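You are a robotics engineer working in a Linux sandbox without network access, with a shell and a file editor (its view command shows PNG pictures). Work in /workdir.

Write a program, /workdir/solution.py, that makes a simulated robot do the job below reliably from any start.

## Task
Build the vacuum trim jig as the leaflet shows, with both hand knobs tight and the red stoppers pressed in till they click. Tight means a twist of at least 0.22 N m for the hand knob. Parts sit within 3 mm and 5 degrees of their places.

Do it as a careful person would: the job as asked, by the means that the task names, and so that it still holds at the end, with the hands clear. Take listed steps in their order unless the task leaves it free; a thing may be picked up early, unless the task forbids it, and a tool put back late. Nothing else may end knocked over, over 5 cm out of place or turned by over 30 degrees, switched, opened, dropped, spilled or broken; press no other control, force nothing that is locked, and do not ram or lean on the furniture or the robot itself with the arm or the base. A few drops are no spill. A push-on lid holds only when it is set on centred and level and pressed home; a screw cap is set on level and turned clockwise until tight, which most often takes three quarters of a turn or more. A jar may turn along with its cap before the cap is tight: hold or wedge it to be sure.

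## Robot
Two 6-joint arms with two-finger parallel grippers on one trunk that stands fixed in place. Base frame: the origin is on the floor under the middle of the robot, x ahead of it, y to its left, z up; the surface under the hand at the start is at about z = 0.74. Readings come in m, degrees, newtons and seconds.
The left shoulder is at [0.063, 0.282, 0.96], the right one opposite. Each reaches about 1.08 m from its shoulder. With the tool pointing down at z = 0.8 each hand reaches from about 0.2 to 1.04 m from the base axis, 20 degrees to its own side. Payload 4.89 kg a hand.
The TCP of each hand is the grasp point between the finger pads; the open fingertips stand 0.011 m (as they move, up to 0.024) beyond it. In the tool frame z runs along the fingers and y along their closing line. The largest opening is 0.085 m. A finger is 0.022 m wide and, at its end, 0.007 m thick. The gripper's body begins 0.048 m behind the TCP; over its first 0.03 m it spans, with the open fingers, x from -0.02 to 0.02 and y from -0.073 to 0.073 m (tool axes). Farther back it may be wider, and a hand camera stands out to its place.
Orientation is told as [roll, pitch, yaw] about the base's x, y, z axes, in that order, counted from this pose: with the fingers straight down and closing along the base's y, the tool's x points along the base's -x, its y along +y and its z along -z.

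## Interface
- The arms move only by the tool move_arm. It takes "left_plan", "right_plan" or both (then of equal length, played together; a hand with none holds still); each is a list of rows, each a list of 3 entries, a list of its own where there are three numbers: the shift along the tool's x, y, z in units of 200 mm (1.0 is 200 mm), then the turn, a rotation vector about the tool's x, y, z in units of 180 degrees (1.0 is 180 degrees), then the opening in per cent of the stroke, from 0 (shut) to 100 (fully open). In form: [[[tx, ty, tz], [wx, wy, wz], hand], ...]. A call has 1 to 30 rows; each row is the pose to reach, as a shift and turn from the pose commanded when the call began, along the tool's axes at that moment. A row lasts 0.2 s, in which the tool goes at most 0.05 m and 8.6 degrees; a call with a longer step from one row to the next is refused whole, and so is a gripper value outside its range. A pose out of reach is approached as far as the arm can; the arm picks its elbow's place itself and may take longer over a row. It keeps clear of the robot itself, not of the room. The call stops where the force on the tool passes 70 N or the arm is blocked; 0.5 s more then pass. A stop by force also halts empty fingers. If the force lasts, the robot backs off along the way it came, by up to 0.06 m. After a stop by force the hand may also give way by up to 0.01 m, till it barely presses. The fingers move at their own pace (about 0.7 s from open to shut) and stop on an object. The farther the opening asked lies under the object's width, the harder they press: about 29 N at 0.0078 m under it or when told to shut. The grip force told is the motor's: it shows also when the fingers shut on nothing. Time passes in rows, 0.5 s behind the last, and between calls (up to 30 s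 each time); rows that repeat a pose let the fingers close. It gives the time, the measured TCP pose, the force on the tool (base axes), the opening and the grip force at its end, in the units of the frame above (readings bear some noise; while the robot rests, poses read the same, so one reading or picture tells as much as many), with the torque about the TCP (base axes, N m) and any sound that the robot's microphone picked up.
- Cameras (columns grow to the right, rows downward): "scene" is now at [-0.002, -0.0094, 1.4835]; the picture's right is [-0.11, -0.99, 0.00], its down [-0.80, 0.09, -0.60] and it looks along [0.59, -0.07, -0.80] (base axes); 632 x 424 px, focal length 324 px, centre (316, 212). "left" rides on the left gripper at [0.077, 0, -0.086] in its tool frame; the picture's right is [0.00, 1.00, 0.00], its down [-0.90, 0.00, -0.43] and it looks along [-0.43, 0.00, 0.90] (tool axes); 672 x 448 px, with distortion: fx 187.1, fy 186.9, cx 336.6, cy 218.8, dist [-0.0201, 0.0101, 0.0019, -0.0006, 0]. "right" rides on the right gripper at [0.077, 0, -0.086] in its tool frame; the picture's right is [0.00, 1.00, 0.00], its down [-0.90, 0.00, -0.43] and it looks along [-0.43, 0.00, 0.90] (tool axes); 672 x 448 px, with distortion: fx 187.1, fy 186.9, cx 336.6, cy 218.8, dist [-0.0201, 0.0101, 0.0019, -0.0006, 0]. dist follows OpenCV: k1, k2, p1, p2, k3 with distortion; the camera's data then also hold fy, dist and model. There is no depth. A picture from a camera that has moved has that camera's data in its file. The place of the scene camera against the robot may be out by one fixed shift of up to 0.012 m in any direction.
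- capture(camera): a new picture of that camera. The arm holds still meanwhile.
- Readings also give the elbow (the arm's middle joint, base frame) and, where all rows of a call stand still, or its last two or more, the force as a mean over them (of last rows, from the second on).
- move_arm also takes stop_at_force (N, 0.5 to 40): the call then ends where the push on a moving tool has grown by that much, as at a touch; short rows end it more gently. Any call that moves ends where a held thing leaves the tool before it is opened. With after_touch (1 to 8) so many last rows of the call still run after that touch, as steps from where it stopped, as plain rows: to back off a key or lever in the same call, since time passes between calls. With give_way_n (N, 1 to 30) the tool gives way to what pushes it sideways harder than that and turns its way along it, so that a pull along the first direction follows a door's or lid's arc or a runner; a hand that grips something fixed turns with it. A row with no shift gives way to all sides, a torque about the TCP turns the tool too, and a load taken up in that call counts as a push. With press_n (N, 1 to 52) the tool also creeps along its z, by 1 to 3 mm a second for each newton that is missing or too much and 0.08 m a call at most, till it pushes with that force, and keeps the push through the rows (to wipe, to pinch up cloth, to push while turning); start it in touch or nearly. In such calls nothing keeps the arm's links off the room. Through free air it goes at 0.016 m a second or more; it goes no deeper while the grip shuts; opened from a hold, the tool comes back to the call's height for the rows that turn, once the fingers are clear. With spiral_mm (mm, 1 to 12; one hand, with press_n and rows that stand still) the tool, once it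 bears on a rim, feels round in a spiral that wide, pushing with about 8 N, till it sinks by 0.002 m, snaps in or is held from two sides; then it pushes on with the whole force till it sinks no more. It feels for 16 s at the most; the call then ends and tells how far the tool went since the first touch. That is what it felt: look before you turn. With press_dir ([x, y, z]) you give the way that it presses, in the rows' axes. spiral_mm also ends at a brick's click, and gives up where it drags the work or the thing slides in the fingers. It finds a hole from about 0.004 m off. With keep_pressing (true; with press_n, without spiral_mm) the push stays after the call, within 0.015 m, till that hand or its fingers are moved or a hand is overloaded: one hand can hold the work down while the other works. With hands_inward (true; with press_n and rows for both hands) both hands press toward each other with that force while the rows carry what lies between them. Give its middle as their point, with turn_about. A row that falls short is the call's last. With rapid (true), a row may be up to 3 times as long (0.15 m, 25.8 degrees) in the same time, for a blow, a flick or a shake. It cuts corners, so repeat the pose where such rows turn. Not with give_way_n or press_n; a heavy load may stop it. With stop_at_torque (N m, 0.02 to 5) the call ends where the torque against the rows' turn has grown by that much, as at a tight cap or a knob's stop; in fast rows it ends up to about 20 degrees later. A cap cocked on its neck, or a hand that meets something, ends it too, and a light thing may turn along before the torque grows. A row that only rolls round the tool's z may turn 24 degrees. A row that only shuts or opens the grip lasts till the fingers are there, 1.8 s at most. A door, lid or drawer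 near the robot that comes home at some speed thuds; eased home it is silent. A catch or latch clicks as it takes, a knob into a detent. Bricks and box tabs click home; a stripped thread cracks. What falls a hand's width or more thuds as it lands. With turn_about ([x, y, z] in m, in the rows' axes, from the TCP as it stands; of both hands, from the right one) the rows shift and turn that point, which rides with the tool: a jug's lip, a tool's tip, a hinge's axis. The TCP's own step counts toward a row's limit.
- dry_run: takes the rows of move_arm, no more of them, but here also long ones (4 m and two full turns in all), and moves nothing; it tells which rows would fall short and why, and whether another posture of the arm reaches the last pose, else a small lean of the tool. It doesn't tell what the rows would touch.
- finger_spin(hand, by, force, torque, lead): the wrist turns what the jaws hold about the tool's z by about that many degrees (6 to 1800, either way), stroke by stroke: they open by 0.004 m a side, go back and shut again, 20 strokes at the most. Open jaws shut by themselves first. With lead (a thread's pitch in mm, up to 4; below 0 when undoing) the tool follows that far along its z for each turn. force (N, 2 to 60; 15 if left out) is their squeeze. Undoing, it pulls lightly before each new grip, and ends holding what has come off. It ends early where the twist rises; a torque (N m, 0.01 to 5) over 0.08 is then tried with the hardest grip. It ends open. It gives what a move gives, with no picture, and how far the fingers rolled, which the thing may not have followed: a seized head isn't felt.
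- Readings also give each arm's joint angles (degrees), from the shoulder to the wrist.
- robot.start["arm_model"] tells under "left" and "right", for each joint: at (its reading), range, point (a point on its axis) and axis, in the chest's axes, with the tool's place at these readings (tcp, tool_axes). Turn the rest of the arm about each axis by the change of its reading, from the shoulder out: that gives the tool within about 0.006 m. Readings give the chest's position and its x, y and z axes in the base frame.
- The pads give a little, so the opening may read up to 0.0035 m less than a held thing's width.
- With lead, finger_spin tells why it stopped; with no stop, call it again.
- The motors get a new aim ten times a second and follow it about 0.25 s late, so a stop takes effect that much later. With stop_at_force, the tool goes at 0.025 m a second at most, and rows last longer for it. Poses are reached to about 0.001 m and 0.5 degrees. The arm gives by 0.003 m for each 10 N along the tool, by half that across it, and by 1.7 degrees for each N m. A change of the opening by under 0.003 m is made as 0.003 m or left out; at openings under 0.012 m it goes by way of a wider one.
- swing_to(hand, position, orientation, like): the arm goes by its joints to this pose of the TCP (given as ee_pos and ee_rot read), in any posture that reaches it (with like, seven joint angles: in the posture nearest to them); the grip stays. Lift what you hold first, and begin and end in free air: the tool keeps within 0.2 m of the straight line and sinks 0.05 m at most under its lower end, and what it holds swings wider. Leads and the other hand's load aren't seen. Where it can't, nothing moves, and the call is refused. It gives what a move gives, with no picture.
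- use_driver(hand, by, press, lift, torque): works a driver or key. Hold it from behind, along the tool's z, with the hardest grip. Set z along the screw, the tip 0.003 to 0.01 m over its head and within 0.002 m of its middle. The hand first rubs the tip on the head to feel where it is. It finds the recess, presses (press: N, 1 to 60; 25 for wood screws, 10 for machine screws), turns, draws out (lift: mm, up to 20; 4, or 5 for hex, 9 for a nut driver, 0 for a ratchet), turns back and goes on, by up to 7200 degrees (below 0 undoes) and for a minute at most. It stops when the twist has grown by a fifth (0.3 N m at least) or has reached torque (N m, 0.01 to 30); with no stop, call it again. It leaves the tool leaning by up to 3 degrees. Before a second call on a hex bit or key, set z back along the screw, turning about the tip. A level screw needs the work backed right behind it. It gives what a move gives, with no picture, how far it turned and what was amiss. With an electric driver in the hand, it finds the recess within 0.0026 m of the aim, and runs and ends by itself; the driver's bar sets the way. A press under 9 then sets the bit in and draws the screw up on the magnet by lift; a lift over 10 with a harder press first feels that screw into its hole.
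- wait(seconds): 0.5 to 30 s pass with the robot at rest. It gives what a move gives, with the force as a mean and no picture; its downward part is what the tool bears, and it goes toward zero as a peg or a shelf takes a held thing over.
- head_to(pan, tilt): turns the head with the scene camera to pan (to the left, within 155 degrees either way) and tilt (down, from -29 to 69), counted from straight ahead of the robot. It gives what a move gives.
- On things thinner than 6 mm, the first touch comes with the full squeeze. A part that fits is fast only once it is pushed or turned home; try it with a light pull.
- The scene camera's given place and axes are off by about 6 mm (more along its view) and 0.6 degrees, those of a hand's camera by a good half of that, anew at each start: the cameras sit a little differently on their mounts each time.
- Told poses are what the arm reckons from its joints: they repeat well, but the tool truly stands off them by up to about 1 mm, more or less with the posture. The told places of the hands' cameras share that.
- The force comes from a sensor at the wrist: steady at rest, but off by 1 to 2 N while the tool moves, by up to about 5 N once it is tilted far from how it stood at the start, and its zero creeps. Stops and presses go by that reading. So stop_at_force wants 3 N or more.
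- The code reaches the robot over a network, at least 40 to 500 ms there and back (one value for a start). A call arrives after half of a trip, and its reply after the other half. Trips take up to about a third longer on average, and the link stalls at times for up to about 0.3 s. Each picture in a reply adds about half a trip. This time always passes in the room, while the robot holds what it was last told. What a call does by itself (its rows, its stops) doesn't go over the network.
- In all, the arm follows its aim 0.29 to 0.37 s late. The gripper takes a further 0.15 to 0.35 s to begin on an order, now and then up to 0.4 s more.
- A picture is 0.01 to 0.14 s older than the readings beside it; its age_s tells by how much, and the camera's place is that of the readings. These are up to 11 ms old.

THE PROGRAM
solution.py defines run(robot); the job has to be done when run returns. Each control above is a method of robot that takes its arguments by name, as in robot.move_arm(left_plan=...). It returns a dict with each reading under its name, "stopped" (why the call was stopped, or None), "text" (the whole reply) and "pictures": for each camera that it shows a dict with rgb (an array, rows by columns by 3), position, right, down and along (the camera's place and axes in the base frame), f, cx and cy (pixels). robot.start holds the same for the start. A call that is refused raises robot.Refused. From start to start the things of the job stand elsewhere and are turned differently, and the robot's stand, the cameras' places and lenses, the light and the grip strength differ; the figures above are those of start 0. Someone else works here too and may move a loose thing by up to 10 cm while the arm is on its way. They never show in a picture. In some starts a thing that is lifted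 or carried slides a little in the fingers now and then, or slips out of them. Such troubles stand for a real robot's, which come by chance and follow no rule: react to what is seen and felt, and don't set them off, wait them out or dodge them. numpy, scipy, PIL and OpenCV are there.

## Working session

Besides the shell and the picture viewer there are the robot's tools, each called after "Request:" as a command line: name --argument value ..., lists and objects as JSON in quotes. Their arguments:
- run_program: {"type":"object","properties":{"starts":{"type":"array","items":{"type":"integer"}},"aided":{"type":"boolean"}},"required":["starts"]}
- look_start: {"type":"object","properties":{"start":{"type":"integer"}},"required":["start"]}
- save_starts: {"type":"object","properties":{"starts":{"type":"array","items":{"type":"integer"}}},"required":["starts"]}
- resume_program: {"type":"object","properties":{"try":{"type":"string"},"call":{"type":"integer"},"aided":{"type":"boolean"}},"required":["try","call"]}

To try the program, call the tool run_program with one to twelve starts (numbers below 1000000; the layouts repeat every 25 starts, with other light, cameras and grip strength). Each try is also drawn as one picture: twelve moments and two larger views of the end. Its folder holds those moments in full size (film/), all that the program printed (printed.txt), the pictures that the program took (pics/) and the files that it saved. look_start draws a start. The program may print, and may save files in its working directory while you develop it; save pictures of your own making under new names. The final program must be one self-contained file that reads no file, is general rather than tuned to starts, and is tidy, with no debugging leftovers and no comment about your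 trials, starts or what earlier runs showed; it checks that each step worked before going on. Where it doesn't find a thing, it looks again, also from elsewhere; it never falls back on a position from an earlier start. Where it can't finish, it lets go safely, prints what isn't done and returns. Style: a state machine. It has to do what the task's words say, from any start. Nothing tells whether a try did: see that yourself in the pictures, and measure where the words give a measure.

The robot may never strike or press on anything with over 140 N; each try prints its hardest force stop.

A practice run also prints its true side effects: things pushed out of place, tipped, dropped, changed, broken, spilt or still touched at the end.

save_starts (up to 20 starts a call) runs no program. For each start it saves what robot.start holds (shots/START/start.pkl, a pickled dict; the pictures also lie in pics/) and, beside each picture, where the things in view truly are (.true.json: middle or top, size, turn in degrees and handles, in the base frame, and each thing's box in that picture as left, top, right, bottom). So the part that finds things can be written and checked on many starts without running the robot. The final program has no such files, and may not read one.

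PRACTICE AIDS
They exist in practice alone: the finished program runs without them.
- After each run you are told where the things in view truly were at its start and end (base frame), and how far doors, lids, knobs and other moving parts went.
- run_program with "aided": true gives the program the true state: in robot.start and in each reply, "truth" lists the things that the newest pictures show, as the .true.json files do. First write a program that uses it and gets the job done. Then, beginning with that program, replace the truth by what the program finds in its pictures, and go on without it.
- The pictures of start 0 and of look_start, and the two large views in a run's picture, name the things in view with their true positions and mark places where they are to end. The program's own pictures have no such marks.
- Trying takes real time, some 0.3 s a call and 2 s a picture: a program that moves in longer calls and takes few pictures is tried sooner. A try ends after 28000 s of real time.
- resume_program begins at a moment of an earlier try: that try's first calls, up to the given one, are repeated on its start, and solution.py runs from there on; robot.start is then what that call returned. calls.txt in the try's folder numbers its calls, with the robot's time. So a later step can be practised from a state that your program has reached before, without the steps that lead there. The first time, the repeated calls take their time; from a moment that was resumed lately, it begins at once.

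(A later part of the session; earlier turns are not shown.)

```bash
cd /workdir && cat src/a_kin.py src/b_shape.py src/c_parts.py src/d_hand.py
```

```text
from copy import copy
from functools import cache, cached_property
from itertools import pairwise, product

import numpy as np
import cv2
from scipy import ndimage, sparse
from scipy.optimize import linear_sum_assignment
from scipy.spatial.transform import Rotation

TABLE = 0.74
UP = np.array([0.0, 0.0, 1.0])
HANDS = ('left', 'right')


# ---------------------------------------------------------------- poses

def turn(axis, degrees):
    """Rotation matrix about 'x', 'y' or 'z'."""
    c, s = np.cos(np.radians(degrees)), np.sin(np.radians(degrees))
    return np.array({'x': [[1, 0, 0], [0, c, -s], [0, s, c]],
                     'y': [[c, 0, s], [0, 1, 0], [-s, 0, c]],
                     'z': [[c, -s, 0], [s, c, 0], [0, 0, 1]]}[axis], float)


def pose(p=(0, 0, 0), R=None):
    T = np.eye(4)
    T[:3, 3] = p
    if R is not None:
        T[:3, :3] = R
    return T


def flat_pose(x, y, z, yaw):
    return pose((x, y, z), turn('z', yaw))


def inverse(T):
    return np.linalg.inv(T)


def apply(T, points):
    return np.asarray(points, float) @ T[:3, :3].T + T[:3, 3]


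def shifted(T, step):
    return pose(T[:3, 3] + step, T[:3, :3])


def rotvec(R):
    return cv2.Rodrigues(np.ascontiguousarray(R))[0].ravel()


def from_rotvec(w):
    return cv2.Rodrigues(np.asarray(w, float))[0]


def unit(v):
    v = np.asarray(v, float)
    return v / np.maximum(np.linalg.norm(v, axis=-1, keepdims=True), 1e-12)


def angle_between(a, b):
    return np.degrees(np.arccos(np.clip(np.dot(unit(a), unit(b)), -1, 1)))


def aligning(a, b):
    """The least rotation that takes direction a to direction b."""
    axis = np.cross(a, b)
    if np.linalg.norm(axis) < 1e-9:
        return np.eye(3) if np.dot(a, b) > 0 else turn('x', 180)
    return from_rotvec(unit(axis) * np.radians(angle_between(a, b)))


def yaw_of(T):
    return np.degrees(np.arctan2(T[1, 0], T[0, 0]))


def wrap(degrees):
    return (degrees + 180) % 360 - 180


def gap(A, B):
    """Distance (m) and angle (degrees) between two poses."""
    return (np.linalg.norm(A[:3, 3] - B[:3, 3]),
            np.degrees(np.linalg.norm(rotvec(A[:3, :3].T @ B[:3, :3]))))


# ---------------------------------------------------------------- arm geometry

FINGERS_DOWN = np.diag([-1.0, 1.0, -1.0])
UPPER_ARM, FOREARM, WRIST_SIDE, WRIST_LINK, HAND_LENGTH = 0.425, 0.3922, 0.134, 0.100, 0.242
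CAMERA_MOUNT = pose((0.077, 0, -0.086), turn('y', -25.46) @ turn('z', 90))


class Kinematics:
    """One arm, described by its stance: pan, radius, height, pitch, roll and spin of the tool."""

    def __init__(self, hand, start):
        chest = pose(start['chest position'], np.array(start['chest axes']).T)
        self.shoulder = apply(chest, start['arm_model'][hand]['point'][0])
        self.side = 1 if hand == 'left' else -1

    def stance(self, T):
        """The stance of one pose, or of each of many."""
        tcp = T[..., :3, 3] - self.shoulder
        wrist = tcp - HAND_LENGTH * T[..., :3, 2]
        span = np.maximum(np.hypot(wrist[..., 0], wrist[..., 1]), WRIST_SIDE)
        pan = np.arctan2(wrist[..., 1], wrist[..., 0]) + self.side * np.arcsin(WRIST_SIDE / span)
        c, s = np.cos(pan)[..., None], np.sin(pan)[..., None]
        M = T[..., :3, :3] @ FINGERS_DOWN
        ahead, aside = c * M[..., 0, :] + s * M[..., 1, :], c * M[..., 1, :] - s * M[..., 0, :]
        angles = np.degrees([np.arctan2(ahead[..., 2], M[..., 2, 2]), -np.arcsin(np.clip(aside[..., 2], -1, 1)),
                             np.arctan2(aside[..., 0], aside[..., 1])])
        return np.stack([np.degrees(pan), c[..., 0] * tcp[..., 0] + s[..., 0] * tcp[..., 1], T[..., 2, 3], *angles], -1)

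    def tool(self, stance):
        pan, radius, height, pitch, roll, spin = stance
        M = turn('y', pitch) @ turn('x', roll) @ turn('z', spin) @ FINGERS_DOWN
        local = (radius, HAND_LENGTH * M[1, 2] - self.side * WRIST_SIDE, height - self.shoulder[2])
        return pose(self.shoulder + turn('z', pan) @ local, turn('z', pan) @ M)

    def wrist_root(self, stance):
        """Where the forearm ends, in the arm's plane: radius and height from the shoulder."""
        pitch, roll = np.radians(stance[..., 3]), np.radians(stance[..., 4])
        drop = HAND_LENGTH * np.cos(roll)
        return (stance[..., 1] + drop * np.sin(pitch) - WRIST_LINK * np.cos(pitch),
                stance[..., 2] - self.shoulder[2] + drop * np.cos(pitch) + WRIST_LINK * np.sin(pitch))

    def slack(self, stance):
        """How much farther the arm could stretch; below zero where it can't take the stance, or would meet the robot."""
        radius, height = self.wrist_root(stance)
        within = (np.abs(stance[..., [0, 3, 4, 5]] - (0, 6, 0, 0)) <= (150, 56, 66, 168)).all(-1)
        within &= (radius > 0.09) & (np.hypot(radius, height) > 0.168 + 0.07 * np.sin(np.radians(stance[..., 3])) ** 2)
        within &= (stance[..., 1] > 0.12) & (-self.side * stance[..., 0] < np.minimum(54, 2 + 90 * stance[..., 1]))
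        return np.where(within, UPPER_ARM + FOREARM - 0.005 - np.hypot(radius, height), -1.0)

    def reaches(self, T):
        return self.slack(self.stance(T)) >= 0

    def wrist_joints(self, stance):
        """The middles of the wrist's first two housings, for many stances."""
        radius, height = self.wrist_root(stance)
        c, s = np.cos(np.radians(stance[:, 0])), np.sin(np.radians(stance[:, 0]))
        return [self.shoulder + np.c_[c * radius - s * aside, s * radius + c * aside, height]
                for aside in (0, -self.side * WRIST_SIDE)]


# ---------------------------------------------------------------- shapes

MM = 0.001
SIDES = np.array([[np.cos(a), np.sin(a), 0] for a in np.arange(8) * np.pi / 8] + [[0, 0, 1]])
ALONG_X = pose(R=turn('y', 90))


def rounded(length, width, corner=0.0):
    """Outline of a rectangle with round corners; with equal sizes and half of them as corner, a circle."""
    points = []
    for k, (sx, sy) in enumerate(((1, 1), (-1, 1), (-1, -1), (1, -1))):
        for a in np.radians(90 * k + np.linspace(0, 90, 13 if corner else 1)):
            points.append((sx * (length / 2 - corner) + corner * np.cos(a),
                           sy * (width / 2 - corner) + corner * np.sin(a)))
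    return np.array(points + points[:1])


def circle(diameter):
    return rounded(diameter, diameter, diameter / 2)


def resample(line, spacing):
    """Evenly spaced points along a line, the directions there, and the length that each stands for."""
    run = np.r_[0, np.cumsum(np.linalg.norm(np.diff(line, axis=0), axis=1))]
    count = max(int(round(run[-1] / spacing)), 1)
    marks = (np.arange(count) + 0.5) * run[-1] / count
    before, points, after = (np.stack([np.interp(marks + shift, run, c) for c in line.T], 1)
                             for shift in (-0.2, 0, 0.2))
    return points, unit(after - before), np.full(count, run[-1] / count)


def crossing(solid, origins, rays):
    """Where rays enter and leave a convex solid, in units of their length."""
    normals, low, high = solid
    origins, rays = (np.asarray(v, np.float32) for v in np.broadcast_arrays(origins, rays))
    start, rate = (normals @ v.reshape(-1, 3).T for v in (origins, rays))
    rate[rate == 0] = 1e-9
    a, b = (low - start) / rate, (high - start) / rate
    return np.minimum(a, b).max(0).reshape(rays.shape[:-1]), np.maximum(a, b).min(0).reshape(rays.shape[:-1])


class Hull:
    """Convex pieces, each bounded along the same directions, for telling how far apart two bodies are."""

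    def __init__(self, pieces, normals):
        size = max(map(len, pieces))
        self.corners = np.float32([np.resize(piece, (size, 3)) for piece in pieces]).transpose(1, 0, 2)
        self.normals = np.float32(normals)
        extent = self.corners @ self.normals.T
        self.low, self.high = extent.min(0), extent.max(0)

    def beyond(self, other, poses):
        """How far each piece of another hull, at each of the poses, lies outside each piece of this one."""
        poses = np.float32(poses)
        normals = self.normals @ poses[:, :3].transpose(2, 1, 0)
        extent = (other.corners.reshape(-1, 3) @ normals[:3].reshape(3, -1)).reshape(*other.corners.shape[:2], -1, len(poses))
        low, high = extent.min(0) + normals[3], extent.max(0) + normals[3]
        return np.maximum(low - self.high[:, None, :, None], self.low[:, None, :, None] - high).max(2)

    def distance(self, other, poses):
        """For each piece of another hull and each of its poses: at least how far it is from this hull."""
        return np.maximum(self.beyond(other, poses), other.beyond(self, inverse(poses)).transpose(1, 0, 2)).min(0)


class Shape:
    """Convex solids, with the edges and the coloured faces that a camera sees of them. Built in mm."""

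    def __init__(self, spacing):
        self.spacing = spacing
        self.solids = []
        self.edges = np.zeros((0, 7))      # point, direction, length
        self.barrels = np.zeros((0, 8))    # point on the axis, axis, radius, length
        self.balls = []                    # middle, radius
        self.faces = np.zeros((0, 7))      # point, normal, area
        self.colours = np.zeros(0, object)
        self.pieces = []                   # corners of each solid
        self.prints = []                   # outlines of printed areas

    def line(self, points, frame=np.eye(4), spacing=None):
        at, along, length = resample(np.array(points, float), spacing or self.spacing)
        self.edges = np.r_[self.edges, np.c_[apply(frame, at * MM), along @ frame[:3, :3].T, length * MM]]

    def loop(self, outline, z, at=(0, 0), frame=np.eye(4)):
        spacing = min(self.spacing, np.ptp(outline, axis=0).max() / 4)
        self.line(np.c_[outline + at, np.full(len(outline), z)], frame, spacing)

    def paint(self, outline, z, colour, at=(0, 0), frame=np.eye(4)):
        """Draws an outline on a face and gives what it encloses another colour, or none."""
        self.loop(outline, z, at, frame)
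        local = apply(inverse(frame), self.faces[:, :3]) / MM
        contour = (outline + at).astype(np.float32)
        inside = [abs(p[2] - z) < 0.1 and cv2.pointPolygonTest(contour, tuple(p[:2]), False) > 0 for p in local]
        self.colours[inside] = colour

    def solid(self, outline, low, high, at=(0, 0), frame=np.eye(4)):
        corners = np.concatenate([np.c_[outline + at, np.full(len(outline), z)] for z in (low, high)])
        corners = apply(frame, corners * MM)
        normals = SIDES @ frame[:3, :3].T
        extent = normals @ corners.T
        bounds = extent.min(1, keepdims=True) + 0.3 * MM, extent.max(1, keepdims=True) - 0.3 * MM
        self.solids.append([np.float32(a) for a in (normals, *bounds)])
        self.pieces.append(corners[::3] if len(outline) > 5 else corners)

    def skin(self, outline, low, high, colour, at=(0, 0), frame=np.eye(4)):
        step = self.spacing * 1.5
        across = [resample(np.array([[a], [b]]), step) for a, b in zip(outline.min(0), outline.max(0))]
        contour = outline.astype(np.float32)
        area = across[0][2][0] * across[1][2][0]
        rows = [(x, y, z, 0, 0, side, area) for x in across[0][0][:, 0] for y in across[1][0][:, 0]
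                if cv2.pointPolygonTest(contour, (x, y), False) > 0 for z, side in ((low, -1), (high, 1))]
        levels, _, heights = resample(np.array([[low], [high]], float), step)
        rows += [(*p, z, d[1], -d[0], 0, length * heights[0])
                 for p, d, length in zip(*resample(outline, step)) for z in levels[:, 0]]
        rows = np.array(rows)
        rows[:, :2] += at
        faces = np.c_[apply(frame, rows[:, :3] * MM), rows[:, 3:6] @ frame[:3, :3].T, rows[:, 6] * MM * MM]
        self.faces = np.r_[self.faces, faces]
        self.colours = np.r_[self.colours, np.full(len(faces), colour, object)]

    def block(self, length, width, low, high, colour, corner=0.0, at=(0, 0), frame=np.eye(4)):
        outline = rounded(length, width, corner)
        self.solid(outline, low, high, at, frame)
        self.skin(outline, low, high, colour, at, frame)
        self.loop(outline, low, at, frame)
        self.loop(outline, high, at, frame)
        for x, y in {(sx * (length / 2 - corner) + at[0], sy * (width / 2 - corner) + at[1])
                     for sx in (-1, 1) for sy in (-1, 1)}:
            upright = np.array([(x, y, low), (x, y, high)], float)
            if corner:
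                points, along, lengths = resample(upright, self.spacing)
                self.barrels = np.r_[self.barrels, np.c_[apply(frame, points * MM), along @ frame[:3, :3].T,
                                                         np.full(len(points), corner * MM), lengths * MM]]
            else:
                self.line(upright, frame)

    def rod(self, diameter, low, high, colour, at=(0, 0), frame=np.eye(4)):
        self.block(diameter, diameter, low, high, colour, diameter / 2, at, frame)

    def ball(self, diameter, z, colour):
        self.solid(circle(0.85 * diameter), z - 0.35 * diameter, z + 0.35 * diameter)
        self.skin(circle(0.85 * diameter), z - 0.4 * diameter, z + 0.4 * diameter, colour)
        self.balls.append((np.array([0, 0, z * MM]), diameter / 2 * MM))
        self.pieces[-1] = np.r_[self.pieces[-1], [[0, 0, (z + diameter / 2) * MM]]]

    @cached_property
    def corners(self):
        return np.concatenate(self.pieces)

    @cached_property
    def hull(self):
        return Hull(self.pieces, np.unique(np.concatenate([solid[0] for solid in self.solids]).round(5), axis=0))

    @cached_property
    def middle(self):
        return (self.corners.min(0) + self.corners.max(0)) / 2

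    @cached_property
    def radius(self):
        return np.linalg.norm(self.corners - self.middle, axis=1).max()

    def hides(self, points, eye):
        """Whether the solids lie between the points and the eye."""
        hidden = np.zeros(np.broadcast_shapes(points.shape, eye.shape)[:-1], bool)
        for solid in self.solids:
            enter, leave = crossing(solid, points, eye - points)
            hidden |= (enter < leave) & (leave > 0) & (enter < 1)
        return hidden

    def outline(self, eyes):
        """For each eye: the points of all edges, their directions and their lengths, zero where hidden."""
        eyes = eyes[:, None]
        groups = [(self.edges[:, :3], self.edges[:, 3:6], self.edges[:, 6])]
        middle, axis, radius = self.barrels[:, :3], self.barrels[:, 3:6], self.barrels[:, 6:7]
        sideways = np.cross(axis, eyes - middle)
        sine = np.minimum(radius / np.maximum(np.linalg.norm(sideways, axis=-1, keepdims=True), 1e-9), 1)
        sideways = unit(sideways)
        for sign in (-1, 1):
            outward = sine * np.cross(sideways, axis) + sign * np.sqrt(1 - sine ** 2) * sideways
            groups.append((middle + radius * outward, axis, self.barrels[:, 7] * (sine[..., 0] < 1)))
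        for middle, radius in self.balls:
            sight = unit(eyes - middle)
            first = unit(np.cross(sight, (0.31, 0.17, 0.93)))
            angles = np.arange(20)[:, None] * np.pi / 10
            outward = np.cos(angles) * first + np.sin(angles) * np.cross(sight, first)
            groups.append((middle + radius * outward, np.cross(sight, outward), np.full(20, radius * np.pi / 10)))
        points, along, length = (
            np.concatenate([np.broadcast_to(group[k], (len(eyes), group[2].shape[-1], *tail)) for group in groups], 1)
            for k, tail in enumerate(((3,), (3,), ())))
        return points, along, length * ~self.hides(points, eyes)

    def showing(self, eyes):
        """For each eye: the area that each face point shows to it."""
        points, eyes = self.faces[:, :3], eyes[:, None]
        facing = np.maximum((unit(eyes - points) * self.faces[:, 3:6]).sum(-1), 0)
        return facing * self.faces[:, 6] * self.colours.astype(bool) * ~self.hides(points, eyes)


# ---------------------------------------------------------------- the parts

def base_shape():
    shape = Shape(4.0)
    shape.block(350, 190, 3, 25, 'wood', corner=6)
    shape.paint(rounded(160.3, 20), 25, 'yellow', (0, -79))
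    shape.prints.append(np.c_[rounded(76, 18) + (0, -79), np.full(5, 25)] * MM)
    for side in (-1, 1):
        shape.paint(rounded(261.2, 17), 25, None, (0, 52 * side))
        shape.paint(circle(16.5), 25, None, (153 * side, 66))
        shape.paint(circle(8.5), 25, None, (153 * side, -66))
        shape.rod(7.7, 30, 112.5, None, (80 * side, 0))
    return shape


def rack_shape():
    shape = Shape(4.0)
    shape.block(340, 90, 0, 19, 'board', corner=5)
    for y in (-24, 24):
        for x, diameter in ((-140, 11.6), (-84, 9.6), (84, 12.7), (140, 17.8)):
            shape.paint(circle(diameter), 19, None, (x, y))
        for x in (-28, 28):
            shape.rod(6, 19, 25, None, (x, y))
    return shape


def rest_shape():
    shape = Shape(4.0)
    shape.block(80, 16, 0, 4, 'wood')
    for x in (-45, 45):
        shape.block(10, 120, 0, 14, 'wood', at=(x, 0))
    return shape


def leaflet_shape():
    shape = Shape(8.0)
    page = pose((0, -0.0965, 0.002), turn('x', 62))
    shape.block(420, 297, -3, 0, 'white', at=(0, 148.5), frame=page)
    shape.prints.append(apply(page, np.c_[rounded(460, 320) + (0, 155), np.zeros(5)] * MM))
    shape.solid(rounded(420, 100), 0, 160, (0, 47))
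    return shape


def backdrop_shape():
    """What the hands keep out of: the back of the bench, where other things stand, and the wall behind it."""
    shape = Shape(8.0)
    shape.solid(rounded(1600, 200), 0, 50, (0, 365))
    shape.solid(rounded(1600, 200), 0, 190, (0, 390))
    shape.solid(rounded(1600, 200), 0, 900, (0, 500))
    return shape


def long_wall_shape():
    shape = Shape(3.0)
    shape.solid(rounded(260, 11), 0, 63, (0, -2.5))
    shape.skin(rounded(260, 16), 0, 63, 'brown')
    top = [(-130, -8), (-130, 8)]
    for x in (-115, 0, 115):
        top += [(x - 8, 8), (x - 8, 3), (x + 8, 3), (x + 8, 8)]
    top += [(130, 8), (130, -8), (-130, -8)]
    for a, b in zip(top, top[1:]):
        if a[1] == b[1] == 8:
            shape.solid(rounded(b[0] - a[0], 10), 0, 63, ((a[0] + b[0]) / 2, 3))
        if a[1] != 3:
            shape.line([(*a, 0), (*a, 63)])
        for z in (0, 63):
            shape.line([(*a, z), (*b, z)], spacing=2.0 if np.hypot(*np.subtract(a, b)) < 20 else 4.0)
    return shape


def cross_wall_shape(holes=False, nipple=False):
    shape = Shape(3.0)
    shape.block(15, 97, 0, 55, 'wood')
    if holes:
        for x in (-7.5, 7.5):
            for y in (-22, 22):
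                shape.paint(circle(24), x, None, (-24.5, y), ALONG_X)
    if nipple:
        shape.paint(circle(7.5), -7.5, None, (-27, 0), ALONG_X)
        shape.rod(17.5, 7.5, 12, 'brass', (-27, 0), ALONG_X)
        shape.rod(11.5, 12, 29.3, 'brass', (-27, 0), ALONG_X)
    return shape


def gasket_shape():
    shape = Shape(4.0)
    shape.skin(rounded(260, 120), 0, 4, 'green')
    for z in (0, 4):
        shape.loop(rounded(260, 120), z)
        shape.paint(rounded(132, 88), z, None)
        for side in (-1, 1):
            shape.paint(rounded(13, 88), z, None, (100.5 * side, 0))
    for side in (-1, 1):
        for z in (0, 4):
            shape.paint(circle(9.6), z, None, (80 * side, 0))
        shape.solid(rounded(260, 16), 0, 4, (0, 52 * side))
        shape.solid(rounded(28, 100), 0, 4, (80 * side, 0))
        shape.solid(rounded(23, 100), 0, 4, (118.5 * side, 0))
    return shape


def nest_shape():
    shape = Shape(4.0)
    shape.block(270, 128, 0, 12, 'black', corner=10)
    shape.block(96, 42, 12, 28, 'black', corner=10)
    shape.paint(rounded(250.8, 110.8, 15.9), 12, None)
    shape.paint(rounded(245.2, 105.2, 13.1), 12, 'black')
    for side in (-1, 1):
        shape.paint(circle(9.9), 12, None, (80 * side, 0))
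        shape.paint(circle(12), 12, None, (62 * side, -32))
        shape.paint(circle(10.5), 28, None, (28 * side, 0))
    return shape


def crown_shape():
    shape = Shape(2.5)
    shape.block(96, 42, 0, 22, 'yellow', corner=10)
    shape.paint(rounded(84.3, 30.3, 9.5), 22, None)
    shape.paint(rounded(79.7, 25.7, 7.2), 22, 'yellow')
    for side in (-1, 1):
        for z in (0, 22):
            shape.paint(circle(11), z, None, (28 * side, 0))
    return shape


def turned_shape(colour, steps, bore=None):
    """A round part from its steps, each a diameter and the height of its top."""
    shape, low = Shape(1.8), 0
    for diameter, high in steps:
        shape.rod(diameter, low, high, colour)
        low = high
    for z in (0, low) if bore else ():
        shape.paint(circle(bore), z, None)
    return shape


def ball_shape():
    shape = turned_shape('steel', [(7.5, 14), (15.5, 24), (6, 28.5)])
    shape.ball(12, 34, 'steel')
    return shape


def knob_shape():
    shape = Shape(2.2)
    shape.rod(18, 0, 2, 'brass')
    shape.paint(circle(8), 0, None)
    shape.rod(19.6, 2, 14, 'black')
    shape.block(44, 12, 14.3, 29.7, 'black', corner=3)
    return shape


SHAPES = {'base': base_shape(), 'rack': rack_shape(), 'rest': rest_shape(), 'leaflet': leaflet_shape(),
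          'backdrop': backdrop_shape(), 'long wall': long_wall_shape(),
          'plain wall': cross_wall_shape(), 'baffle': cross_wall_shape(holes=True),
          'hose wall': cross_wall_shape(nipple=True), 'gasket': gasket_shape(), 'nest': nest_shape(),
          'crown': crown_shape(), 'ball': ball_shape(), 'knob': knob_shape(),
          'bushing': turned_shape('brass', [(15.6, 15.5), (24, 24)], bore=9.3),
          'stopper': turned_shape('red', [(10.6, 9), (17.6, 21)]),
          'ring': turned_shape('steel', [(22, 10)], bore=8.6), 'dowel': turned_shape('steel', [(9.2, 34)])}


# ---------------------------------------------------------------- the hand's own shape

def fingertip(width):
    """How far the fingertips stand beyond the TCP at an opening."""
    return np.sqrt(0.0605 ** 2 - (width / 2 - 0.0051) ** 2) - 0.0362


def finger_prisms(width):
    """Pad, backing and linkage of the finger on the +y side: outlines in y and z, and half widths in x (mm)."""
    inner, tip = width / 2 / MM, fingertip(width) / MM
    knee = np.interp(inner, (0, 24, 43), (56, 64, 61)), np.interp(inner, (0, 24, 43), (-61, -73, -86))
    return [([(inner, tip), (inner + 7, tip), (inner + 7, tip - 38), (inner, tip - 38)], 11),
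            ([(inner + 7, tip - 5), (inner + 13, tip - 6), (inner + 13, tip - 38), (inner + 7, tip - 38)], 8),
            ([(inner + 2, tip - 37), (inner + 15, tip - 37), (inner + 29, tip - 44), (inner + 29, tip - 54),
              (inner + 2, tip - 54)], 16),
            ([(inner + 29, tip - 46), (knee[0] + 8, knee[1] + 2), (knee[0] + 4, knee[1] - 7),
              (knee[0] - 9, knee[1] - 3), (inner + 17, tip - 50)], 19),
            ([(inner + 2, tip - 48), (inner + 15, tip - 52), (22, -82), (6, -80)], 19.5)]


def prism(outline, half, offset=0.0):
    """Corners of a prism over an outline in the tool's y and z, from sizes in mm."""
    return np.concatenate([np.c_[np.full(len(outline), offset + x), outline] for x in (-half, half)]) * MM


def finger_hulls(width):
    """The convex pieces of both fingers and the palm, in the tool's frame."""
    hulls = [prism(np.array(outline) * (side, 1), half) for outline, half in finger_prisms(width) for side in (-1, 1)]
    return hulls + [np.r_[prism([(-19, -47), (19, -47)], 12), prism([(-38, -75), (38, -75), (38, -97), (-38, -97)], 19)]]


@cache
def hand_hull(narrow, wide):
    """The hand as its fingers go from one opening to another, and the room that each of its pieces wants."""
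    pieces = [np.r_[a, b] for a, b in zip(finger_hulls(narrow), finger_hulls(wide))]
    pieces += [np.concatenate([np.c_[circle(78)[::5], np.full(11, z)] for z in (-93, -300)]) * MM,
               prism(rounded(42, 100) + (0, -136), 14, -42), prism(rounded(52, 34) + (0, -100), 16, 83),
               prism(rounded(36, 40) + (0, -125), 25, 55)]
    wanted = np.array([0, 0, 0.3, 0.3, 2, 2, 3, 3, 2, 2, 3, 8, 6, 6, 8]) * MM
    return Hull(pieces, np.concatenate([np.roll(SIDES[1:8], k, 1) for k in range(3)])), wanted[:, None]


WRIST_HOUSING = Hull([0.068 * np.concatenate([np.roll(sign * SIDES[:8], k, 1) for k in range(3) for sign in (-1, 1)])], SIDES)
```

```bash
cd /workdir && cat src/e_view.py src/f_find.py
```

```text
# ---------------------------------------------------------------- pictures

HUES = {'red': (-20, 17, 0.35), 'brown': (17, 51, 0.2), 'board': (42, 63, 0.22), 'wood': (48, 92, 0.17),
        'brass': (66, 110, 0.35), 'yellow': (68, 110, 0.38), 'green': (125, 175, 0.22)}


def ramp(value, low, high):
    return np.clip((value - low) / (high - low), 0, 1)


def likeness(colour, rgb):
    """How well pixels, scaled so that the bench is 1, agree with a material's colour: from 0 to 1."""
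    red, green, blue = np.moveaxis(np.log(np.maximum(rgb, 0) + 0.08), -1, 0)
    light, depth = (red + green + blue) / 3, np.hypot(red - green, green - blue)
    if colour == 'black':
        return ramp(light, 0, -0.5) * ramp(depth + 0.25 * np.minimum(light, 0), 0.2, 0.08)
    if colour == 'steel':
        return ramp(depth + 0.15 * np.minimum(light, 0), 0.36, 0.16) * ramp(light, -1.2, -0.7)
    if colour == 'grey':
        return ramp(depth, 0.26, 0.12)
    if colour == 'white':
        return ramp(np.minimum(np.minimum(red, green), blue), 0.05, 0.45)
    hue = np.degrees(np.arctan2(green - blue, red - green))
    low, high, least = HUES[colour]
    least = least * (1 - 0.55 * ramp(light, 0.3, 0.6))
    return ramp(hue, low - 4, low + 4) * ramp(hue, high + 4, high - 4) * ramp(depth, 0.7 * least, 1.3 * least)


def worth_of(colour, rgb, strange):
    """What pixels say for a part of a colour: much where they agree with it and nothing else explains them."""
    alike = likeness(colour, rgb)
    if colour == 'steel':
        return strange * (0.2 + 0.55 * alike * ramp(rgb.mean(-1), 0.7, 1.3)) - 0.6 * (1 - alike) * (1 - strange)
    against, favour = {'wood': (0.3, 0.05), 'black': (0.5, 0.45)}.get(colour, (0.6, 0.6))
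    return favour * alike * strange - against * (1 - alike)


def edge_field(image, scale):
    """Edge strength from 0 to 1 as a vector at twice the edge normal's angle, in two channels."""
    dx, dy = (cv2.Sobel(image, cv2.CV_32F, *order, scale=1 / 8) for order in ((1, 0), (0, 1)))
    xx, yy, xy = (dx * dx).sum(-1), (dy * dy).sum(-1), (dx * dy).sum(-1)
    return np.dstack([xx - yy, 2 * xy]) / (xx + yy + scale ** 2)[..., None]


def read(image, pixels, mode=cv2.INTER_LINEAR):
    return cv2.remap(image, np.float32(pixels), None, mode, borderMode=cv2.BORDER_REPLICATE)


def doubled(along):
    """The edge field that edges with these directions in the picture would give."""
    x, y = np.moveaxis(unit(along), -1, 0)
    return np.stack([y * y - x * x, -2 * x * y], -1)


class Camera:
    """What stays the same from picture to picture: a camera's place on its hand and its colour of the bench."""

    def __init__(self):
        self.mount = CAMERA_MOUNT.copy()
        self.white = np.full(3, 128, np.float32)

    def balance(self, views, points):
        """Takes the commonest colour at these points of the bench as neutral."""
        samples = []
        for view in views:
            pixels = view.project(points)
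            samples.append(view.sample(pixels[None])[0][view.shows(pixels)] * self.white)
        samples = np.concatenate(samples) + 1
        samples = samples[samples[:, 1] > 0.5 * np.median(samples[:, 1])]
        tints = np.diff(np.log(samples), axis=1)
        tint = np.zeros(2)
        for width in (0.25, 0.2, 0.15, 0.1, 0.07, 0.05, 0.05):
            near = np.linalg.norm(tints - tint, axis=1) < width
            tint = np.median(tints[near], axis=0) if near.any() else tint
        self.white = np.float32(np.median(samples[near] if near.any() else samples, axis=0))


class View:
    """One picture, and where it was taken from."""

    def __init__(self, picture, camera, width=None):
        self.rgb, self.camera = picture['rgb'], camera
        told = pose(picture['position'], np.array([picture[k] for k in ('right', 'down', 'along')]).T)
        told[:3, :3] = from_rotvec(rotvec(told[:3, :3]))
        self.tool = told @ inverse(CAMERA_MOUNT)
        self.focal = np.array([picture['f'], picture.get('fy', picture['f'])])
        self.centre = np.array([picture['cx'], picture['cy']])
        self.distortion = picture.get('dist', np.zeros(5))
        self.width = width
        self.known_edges = self.strange = None
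        self.mask_fingers()

    @property
    def place(self):
        return self.tool @ self.camera.mount

    @property
    def eye(self):
        return self.place[:3, 3]

    @cached_property
    def smooth(self):
        return cv2.GaussianBlur(self.rgb.astype(np.float32), (0, 0), 0.6)

    def mask_fingers(self):
        hidden = np.zeros(self.rgb.shape[:2], np.uint8)
        for corners in [] if self.width is None else finger_hulls(self.width):
            local = apply(inverse(self.camera.mount), corners)
            pixels = local[:, :2] / np.maximum(local[:, 2:], 0.004) * self.focal + self.centre
            cv2.fillConvexPoly(hidden, cv2.convexHull(np.rint(pixels).astype(np.int32)), 1)
        self.open = np.pad(cv2.dilate(hidden, np.ones((5, 5), np.uint8))[3:-3, 3:-3] == 0, 3)

    def project(self, points):
        local = apply(inverse(self.place), points)
        depth = np.maximum(local[..., 2], 0.2 * np.hypot(local[..., 0], local[..., 1]) + 1e-6)
        x, y = local[..., 0] / depth, local[..., 1] / depth
        k1, k2, p1, p2, _ = self.distortion
        r = x * x + y * y
        gain = 1 + r * (k1 + k2 * r)
        bent = np.stack([x * gain + 2 * p1 * x * y + p2 * (r + 2 * x * x),
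                         y * gain + 2 * p2 * x * y + p1 * (r + 2 * y * y)], -1)
        return bent * self.focal + self.centre

    def shows(self, pixels):
        column, row = (np.clip(np.rint(pixels[..., k]), 0, self.open.shape[1 - k] - 1).astype(int) for k in (0, 1))
        return self.open[row, column]

    def sees(self, points, others=()):
        seen = self.shows(self.project(points))
        seen[seen] = ~hidden_by(others, points[seen], self.eye)
        return seen

    def sample(self, pixels, mode=cv2.INTER_LINEAR):
        return read(self.smooth, pixels, mode) / self.camera.white

    def discounting(self, known):
        """This view, with maps of the edges that known things make and of the pixels that they don't explain."""
        view, rgb = copy(self), self.smooth / self.camera.white
        view.known_edges = np.zeros((*self.open.shape, 2), np.float32)
        usual, bare = np.zeros(self.open.shape, np.float32), self.open.copy()
        for thing in known:
            if not self.shows(self.project(apply(thing.pose, thing.shape.edges[:, :3]))).any():
                continue
            points, along, _ = visible_edges(self, thing, [t for t in known if t is not thing])
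            pixels, half = self.project(points), along * thing.shape.spacing * MM / 2
            ends = np.stack([self.project(points - half), self.project(points + half)], 1)
            for (a, b), direction in zip(np.rint(ends).astype(int).tolist(), doubled(ends[:, 1] - pixels).tolist()):
                cv2.line(view.known_edges, a, b, direction, 4)
            cover = self.cover([apply(thing.pose, piece) for piece in thing.shape.pieces])
            bare &= cv2.erode(cover, np.ones((5, 5), np.uint8)) == 0
            inside = cv2.dilate(cover, np.ones((5, 5), np.uint8)) > 0
            for colour in set(thing.shape.colours) - {None}:
                usual[inside] = np.maximum(usual[inside], likeness(colour, rgb[inside]))
            usual[self.cover([apply(thing.pose, outline) for outline in thing.shape.prints]) > 0] = 2
        light = np.log(rgb.mean(2) + 0.08)
        grey = np.float32(likeness('grey', rgb) * bare)
        level = cv2.GaussianBlur(light * grey, (0, 0), 20) / (cv2.GaussianBlur(grey, (0, 0), 20) + 1e-3)
        view.strange = np.float32(1 - np.maximum(usual, grey * ramp(np.abs(light - level + 0.04), 0.36, 0.16)))
        return view

    def cover(self, hulls):
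        """A mask of the pixels that convex bodies cover."""
        mask = np.zeros(self.rgb.shape[:2], np.uint8)
        for corners in hulls:
            pixels = self.project(np.r_[corners, (corners + np.roll(corners, 1, 0)) / 2])
            cv2.fillConvexPoly(mask, cv2.convexHull(np.rint(pixels).astype(np.int32)), 1)
        return mask


class Thing:
    """A part or a piece of the bench's furniture, and where it is."""

    def __init__(self, kind, T):
        self.kind, self.shape, self.pose = kind, SHAPES[kind], T

    @property
    def middle(self):
        return apply(self.pose, self.shape.middle)

    @property
    def corners(self):
        return apply(self.pose, self.shape.corners)

    def touches(self, point, margin):
        local = apply(inverse(self.pose), point)[:, None]
        return any(np.maximum(normals @ local - high, low - normals @ local).max() < margin
                   for normals, low, high in self.shape.solids)


def clearance(hull, poses, things, enough=0.015):
    """For each piece of a hull and each of its poses: how far it is from the things and the bench, up to enough."""
    least = np.zeros((hull.corners.shape[1], len(poses)))
    for first in range(0, len(poses), 1000):
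        batch, part = poses[first:first + 1000], least[:, first:first + 1000]
        extent = hull.corners @ np.float32(batch[:, :3, :3]).transpose(2, 1, 0).reshape(3, -1)
        low, high = (bound.reshape(-1, 3, len(batch)) + batch[:, :3, 3].T for bound in (extent.min(0), extent.max(0)))
        part[:] = np.minimum(low[:, 2] - TABLE, enough)
        for thing in things:
            corners = thing.corners[..., None]
            near = ((low < corners.max(0) + enough) & (high > corners.min(0) - enough)).all(1).any(0)
            if near.any():
                part[:, near] = np.minimum(part[:, near], thing.shape.hull.distance(hull, inverse(thing.pose) @ batch[near]))
    return least


def hidden_by(things, points, eye):
    """Whether any of the things lies between the points and the eye."""
    hidden = np.zeros(len(points), bool)
    sights = unit(points - eye)
    for thing in things:
        towards = thing.middle - eye
        near = np.flatnonzero((sights @ towards) ** 2 > towards @ towards - thing.shape.radius ** 2)
        if len(near):
            back = inverse(thing.pose)
            hidden[near] |= thing.shape.hides(apply(back, points[near]), apply(back, eye))
    return hidden


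# ---------------------------------------------------------------- fitting shapes to pictures

def visible_edges(view, thing, others):
    """Points on the edges that a view shows of a thing, their directions, and the lengths they stand for."""
    T = thing.pose
    points, along, length = (a[0] for a in thing.shape.outline(apply(inverse(T), view.eye)[None]))
    points, along = apply(T, points), along @ T[:3, :3].T
    seen = length > 0
    seen[seen] = view.sees(points[seen], others)
    return points[seen], along[seen], length[seen]


def edge_offsets(view, thing, reach, others=()):
    """Looks across each visible edge of a thing, by reach pixels, for the edge in the picture.

    Gives a row for each edge point: the point, how its offset grows as it moves (pixels per m),
    the offset, how clear the edge is there, and the length that the point stands for.
    """
    points, along, length = visible_edges(view, thing, others)
    if not len(points):
        return np.zeros((0, 9))
    pixels = view.project(points)
    rates = (view.project(points[:, None] + np.eye(3) * 1e-4) - pixels[:, None]) / 1e-4
    tangent = np.einsum('ni,nij->nj', along, rates)
    span = np.minimum(np.linalg.norm(tangent, axis=1) * length / 3, 1.5)
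    tangent = unit(tangent)
    normal = tangent[:, ::-1] * (1, -1)
    span *= view.shows(pixels + 2 * normal) & view.shows(pixels - 2 * normal)
    if view.known_edges is not None:
        known = read(view.known_edges, pixels[None], cv2.INTER_NEAREST)[0]
        span *= ramp((known * doubled(tangent)).sum(1), 0.85, 0.4)
    steps = np.arange(-np.ceil(reach * 2) - 3, np.ceil(reach * 2) + 4) / 2
    line = pixels[:, None] + steps[:, None] * normal[:, None]
    before, after = (view.sample(line + side * tangent[:, None], cv2.INTER_CUBIC) for side in (-0.6, 0.6))
    profile = (before + after) / 2
    slope = np.linalg.norm(profile[:, 2:] - profile[:, :-2], axis=2)
    skew = np.linalg.norm(after - before, axis=2)[:, 2:-2] / 1.2
    left, middle, right = slope[:, :-2], slope[:, 1:-1], slope[:, 2:]
    clear = np.maximum(middle ** 2 - 1.5 * skew ** 2, 0) / (middle ** 2 + 0.05 ** 2)
    clear *= (middle >= left) & (middle >= right)
    pick = np.arange(len(points)), (clear * middle ** 0.3 * np.exp(-(steps[2:-2] / reach) ** 2)).argmax(1)
    bend = np.maximum(2 * middle[pick] - left[pick] - right[pick], 1e-6)
    offset = steps[2:-2][pick[1]] + np.clip((right[pick] - left[pick]) / bend / 4, -0.25, 0.25)
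    return np.c_[points, np.einsum('nij,nj->ni', rates, normal), offset, clear[pick], span]


def levers(rows, about):
    """How the offsets of edge points grow with a shift and a turn about a point."""
    return np.c_[rows[:, 3:6], np.cross(rows[:, :3] - about, rows[:, 3:6])]


def robust_step(J, rows, reach, prior, pull=0):
    """Least squares that lets go of stray edges; prior and pull draw the answer to where it is expected."""
    offset, step = rows[:, 6], np.zeros(J.shape[1])
    for _ in range(4):
        weight = rows[:, 7] * rows[:, 8] / (1 + ((offset - J @ step) / (0.35 * reach)) ** 2) ** 2
        step = np.linalg.solve(J.T @ (J * weight[:, None]) + prior, J.T @ (weight * offset) + pull)
    return step


def twisted(T, twist, about):
    R = from_rotvec(twist[3:])
    return pose(R @ (T[:3, 3] - about) + about + twist[:3], R @ T[:3, :3])


def spread(shift, degrees):
    """Expected errors of a pose along and about three axes."""
    return np.r_[np.broadcast_to(shift, 3), np.radians(np.broadcast_to(degrees, 3))]


FLAT = spread((0.02, 0.02, 1e-5), (0.001, 0.001, 10))
FREE = spread(0.01, 20)
WIDE, NEAR = (7, 5, 3.5, 2.5, 1.8, 1.4), (3.5, 2.5, 1.8, 1.4, 1.4)


def refine(views, group, errors, reaches, others=(), axes=np.eye(3)):
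    """Moves a group of things as one body till their edges lie on those in the pictures."""
    turned = np.kron(np.eye(2), axes)
    prior, total = turned @ np.diag(errors ** -2.0) @ turned.T, np.zeros(6)
    for reach in reaches:
        about = group[0].middle
        rows = np.concatenate([edge_offsets(view, thing, reach, [t for t in (*group, *others) if t is not thing])
                               for view in views for thing in group])
        step = robust_step(levers(rows, about), rows, reach, prior, -prior @ total)
        total += step
        for thing in group:
            thing.pose = twisted(thing.pose, step, about)


def calibrate(views, things, reaches):
    """Finds where the cameras truly sit on the hands, together with things that lie flat on the bench."""
    cameras = list(dict.fromkeys(view.camera for view in views))
    prior = np.diag(np.concatenate([FLAT] * len(things) + [spread(0.006, 0.3)] * len(cameras)) ** -2.0)
    for reach in reaches:
        blocks, jacobians = [], []
        for view in views:
            for k, thing in enumerate(things):
                rows = edge_offsets(view, thing, reach, [t for t in things if t is not thing])
                J = np.zeros((len(rows), len(things) + len(cameras), 6))
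                J[:, k] = levers(rows, thing.middle)
                J[:, len(things) + cameras.index(view.camera)] = (
                    -levers(rows, view.eye) @ np.kron(np.eye(2), view.place[:3, :3]))
                blocks.append(rows)
                jacobians.append(J.reshape(len(rows), len(prior)))
        steps = robust_step(np.concatenate(jacobians), np.concatenate(blocks), reach, prior).reshape(-1, 6)
        for thing, step in zip(things, steps):
            thing.pose = twisted(thing.pose, step, thing.middle)
        for camera, step in zip(cameras, steps[len(things):]):
            camera.mount = camera.mount @ pose(step[:3], from_rotvec(step[3:]))
    for view in views:
        view.mask_fingers()


class Rating:
    """How well pictures bear out a thing at its pose: the shares of its edges and its colour that they show."""

    def __init__(self, views, thing, others=()):
        found = agreed = self.length = self.area = self.evidence = 0.0
        shape = thing.shape
        for view in views:
            rows = edge_offsets(view, thing, 1.4, others)
            pixels = view.project(rows[:, :3])
            crowd = np.exp(-((pixels[:, None] - pixels) ** 2).sum(-1) / 4) @ rows[:, 8] * 0.85
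            length = rows[:, 8] / np.maximum(crowd, 1)
            found += length @ (rows[:, 7] * np.exp(-rows[:, 6] ** 2))
            self.length += length.sum()
            points = apply(thing.pose, shape.faces[:, :3])
            area = shape.showing(apply(inverse(thing.pose), view.eye)[None])[0]
            area[area > 0] *= view.sees(points[area > 0], others)
            area *= (view.focal[0] / np.linalg.norm(points - view.eye, axis=1) / 3) ** 2
            for colour in set(shape.colours[area > 0]):
                mine = (shape.colours == colour) & (area > 0)
                pixels = view.project(points[mine])[None]
                rgb, strange = view.sample(pixels)[0], 1 if view.strange is None else read(view.strange, pixels)[0]
                agreed += area[mine] @ likeness(colour, rgb)
                self.evidence += area[mine] @ worth_of(colour, rgb, np.maximum(strange, 0))
            self.area += area.sum()
        self.edges = found / max(self.length, 1)
        self.colour = agreed / max(self.area, 1)
        self.evidence += found - 0.3 * self.length
        self.borne_out = self.edges + 0.5 * self.colour > 0.88


# ---------------------------------------------------------------- finding large parts

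def grid(frame, xs, ys, z):
    return apply(frame, np.stack([*np.meshgrid(xs, ys), np.full((len(ys), len(xs)), z)], -1))


class Region:
    """A rectangle of the bench, in the frame of a pose on its top."""

    def __init__(self, frame, x_range, y_range):
        self.frame, self.x_range, self.y_range = frame, x_range, y_range

    def points(self, pitch, z=0.0):
        return grid(self.frame, np.arange(*self.x_range, pitch), np.arange(*self.y_range, pitch), z)


def peaks(score, count, apart):
    """Rows and columns of the highest local maxima."""
    top = (score == ndimage.maximum_filter(score, 2 * apart + 1)) & (score > 0)
    return np.argwhere(top)[np.argsort(-score[top])[:count]]


def flat_candidates(views, kind, rest, level, region, count, others):
    """Poses where a part's face at a level over the bench shows alike in all views; rest is how it lies."""
    pitch, shape = 0.003, SHAPES[kind]
    edges, faces = apply(rest, shape.edges[:, :3]), apply(rest, shape.faces[:, :3])
    on_edge = np.abs(edges[:, 2] - level) < MM
    on_face = (np.abs(faces[:, 2] - level) < MM) & (shape.faces[:, 3:6] @ rest[2, :3] > 0.9) & shape.colours.astype(bool)
    names, counts = np.unique(shape.colours[on_face], return_counts=True)
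    colour = names[counts.argmax()]
    on_face &= shape.colours == colour
    points = region.points(pitch, level)
    field, weights = np.zeros(points.shape, np.float32), np.zeros(points.shape[:2], np.float32)
    for view in views:
        steep = unit(view.eye - points)[..., 2]
        pixels = view.project(points)
        weight = view.shows(pixels) * ramp(steep, 0.3, 1) ** 2
        image = view.sample(pixels)
        field += weight[..., None] * np.dstack([edge_field(image, 0.08), likeness(colour, image) - 0.7])
        weights += weight
    field /= weights[..., None] + 0.02
    half = int(np.linalg.norm(edges[on_edge, :2], axis=1).max() / pitch) + 3
    field = np.pad(field, ((half, half), (half, half), (0, 0)))
    best, best_yaw = np.full(weights.shape, -np.inf), np.zeros(weights.shape)
    for yaw in np.arange(0, 180, min(75 / half, 5)):
        R = turn('z', yaw)
        template = np.zeros((2 * half + 1, 2 * half + 1, 3), np.float32)
        column, row = np.rint((edges[on_edge] @ R.T)[:, :2] / pitch + half).astype(int).T
        along = (shape.edges[on_edge, 3:6] @ (R @ rest[:3, :3]).T)[:, :2]
        share = shape.edges[on_edge, 6:] / shape.edges[on_edge, 6].sum()
        np.add.at(template[..., :2], (row, column), doubled(along) * share)
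        column, row = np.rint((faces[on_face] @ R.T)[:, :2] / pitch + half).astype(int).T
        np.add.at(template[..., 2], (row, column), 0.7 / on_face.sum())
        score = cv2.matchTemplate(field, cv2.GaussianBlur(template, (0, 0), 0.6), cv2.TM_CCORR)
        best_yaw[score > best] = yaw
        best = np.maximum(best, score)
    for thing in others:
        best[thing.shape.hides(apply(inverse(thing.pose), points - (level - 0.01) * UP), np.array([0, 0, 1.0]))] = -1
    return [pose(points[row, column] - level * UP, region.frame[:3, :3] @ turn('z', best_yaw[row, column])) @ rest
            for row, column in peaks(best, count, 6)]


def nearest_views(views, thing, count):
    """The views that show most of a thing."""
    points = apply(thing.pose, thing.shape.edges[::4, :3])
    worth = [(view.sees(points) / np.linalg.norm(points - view.eye, axis=1) ** 2).sum() for view in views]
    return [views[k] for k in np.argsort(worth)[::-1][:count]]


def find_flat(views, kinds, rest, level, region, count, others):
    """Rated guesses at parts of one outline, of any of these kinds and turned either way, the best first."""
    guesses = []
    for T in flat_candidates(views, kinds[0], rest, level, region, count, others):
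        first = Thing(kinds[0], T)
        mine = nearest_views(views, first, 6)
        refine(mine, [first], FLAT, (4, 2.5, 1.8), others)
        for kind in kinds:
            for flip in (0, 180):
                thing = Thing(kind, twisted(first.pose, np.r_[0, 0, 0, 0, 0, np.radians(flip)], first.middle))
                refine(mine, [thing], FLAT, (1.8, 1.4), others)
                guesses.append((Rating(mine, thing, others), thing))
    return sorted(guesses, key=lambda guess: -guess[0].evidence)


LARGE = ((['rack'], 0, 19), (['long wall'], 0, 63), (['nest'], 0, 12), (['gasket'], 14, 18), (['crown'], 0, 22),
         (['plain wall', 'baffle', 'hose wall'], 0, 55))    # kinds of one outline, height of their foot and of their top face


def find_large(views, wanted, known, region):
    """The wanted large parts, a kind for each, as far as the views show them."""
    found = []
    for kinds, foot, level in LARGE:
        mine = [kind for kind in wanted if kind in kinds]
        places = []
        for rating, thing in find_flat(views, sorted(set(mine)), pose((0, 0, foot * MM)), level * MM, region,
                                       len(mine) + 2, known + found) if mine else ():
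            if rating.borne_out:
                place = next((p for p in places if any(t.touches(thing.middle, 0.004) or gap(t.pose, thing.pose)[0] < 0.012
                                                       for _, t in p.values())), None)
                if place is None:
                    places.append(place := {})
                place.setdefault(thing.kind, (rating.evidence + 1e4, thing))
        worth = np.array([[place.get(kind, [0])[0] for kind in mine] for place in places]).reshape(len(places), len(mine))
        found += [places[row][mine[column]][1] for row, column in zip(*linear_sum_assignment(-worth)) if worth[row, column]]
    return found


def find_leaflet(view, bench):
    """The leaflet's stand behind the base, as the pose whose page is brightest against what lies round it."""
    rim = SHAPES['leaflet'].edges[::4, :3]
    page = SHAPES['leaflet'].edges[:, :3].mean(0)
    best = bench @ pose((0, 0.3, 0))
    for step, counts in ((0.02, (14, 6, 4)), (0.008, (4, 4, 3)), (0.003, (4, 4, 3))):
        poses = np.array([best @ flat_pose(x * step, y * step, 0, yaw * step * 250)
                          for x, y, yaw in product(*(range(-n, n + 1) for n in counts))])
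        inside, outside = (np.einsum('hij,nj->hni', poses[:, :3, :3], page + (1 + k * (3 * step + 0.015)) * (rim - page))
                           + poses[:, None, :3, 3] for k in (-1, 1))
        within, without = view.project(inside), view.project(outside)
        whiter = likeness('white', view.sample(within)) - likeness('white', view.sample(without))
        best = poses[(whiter * view.shows(within) * view.shows(without)).sum(1).argmax()]
    return Thing('leaflet', best)
```

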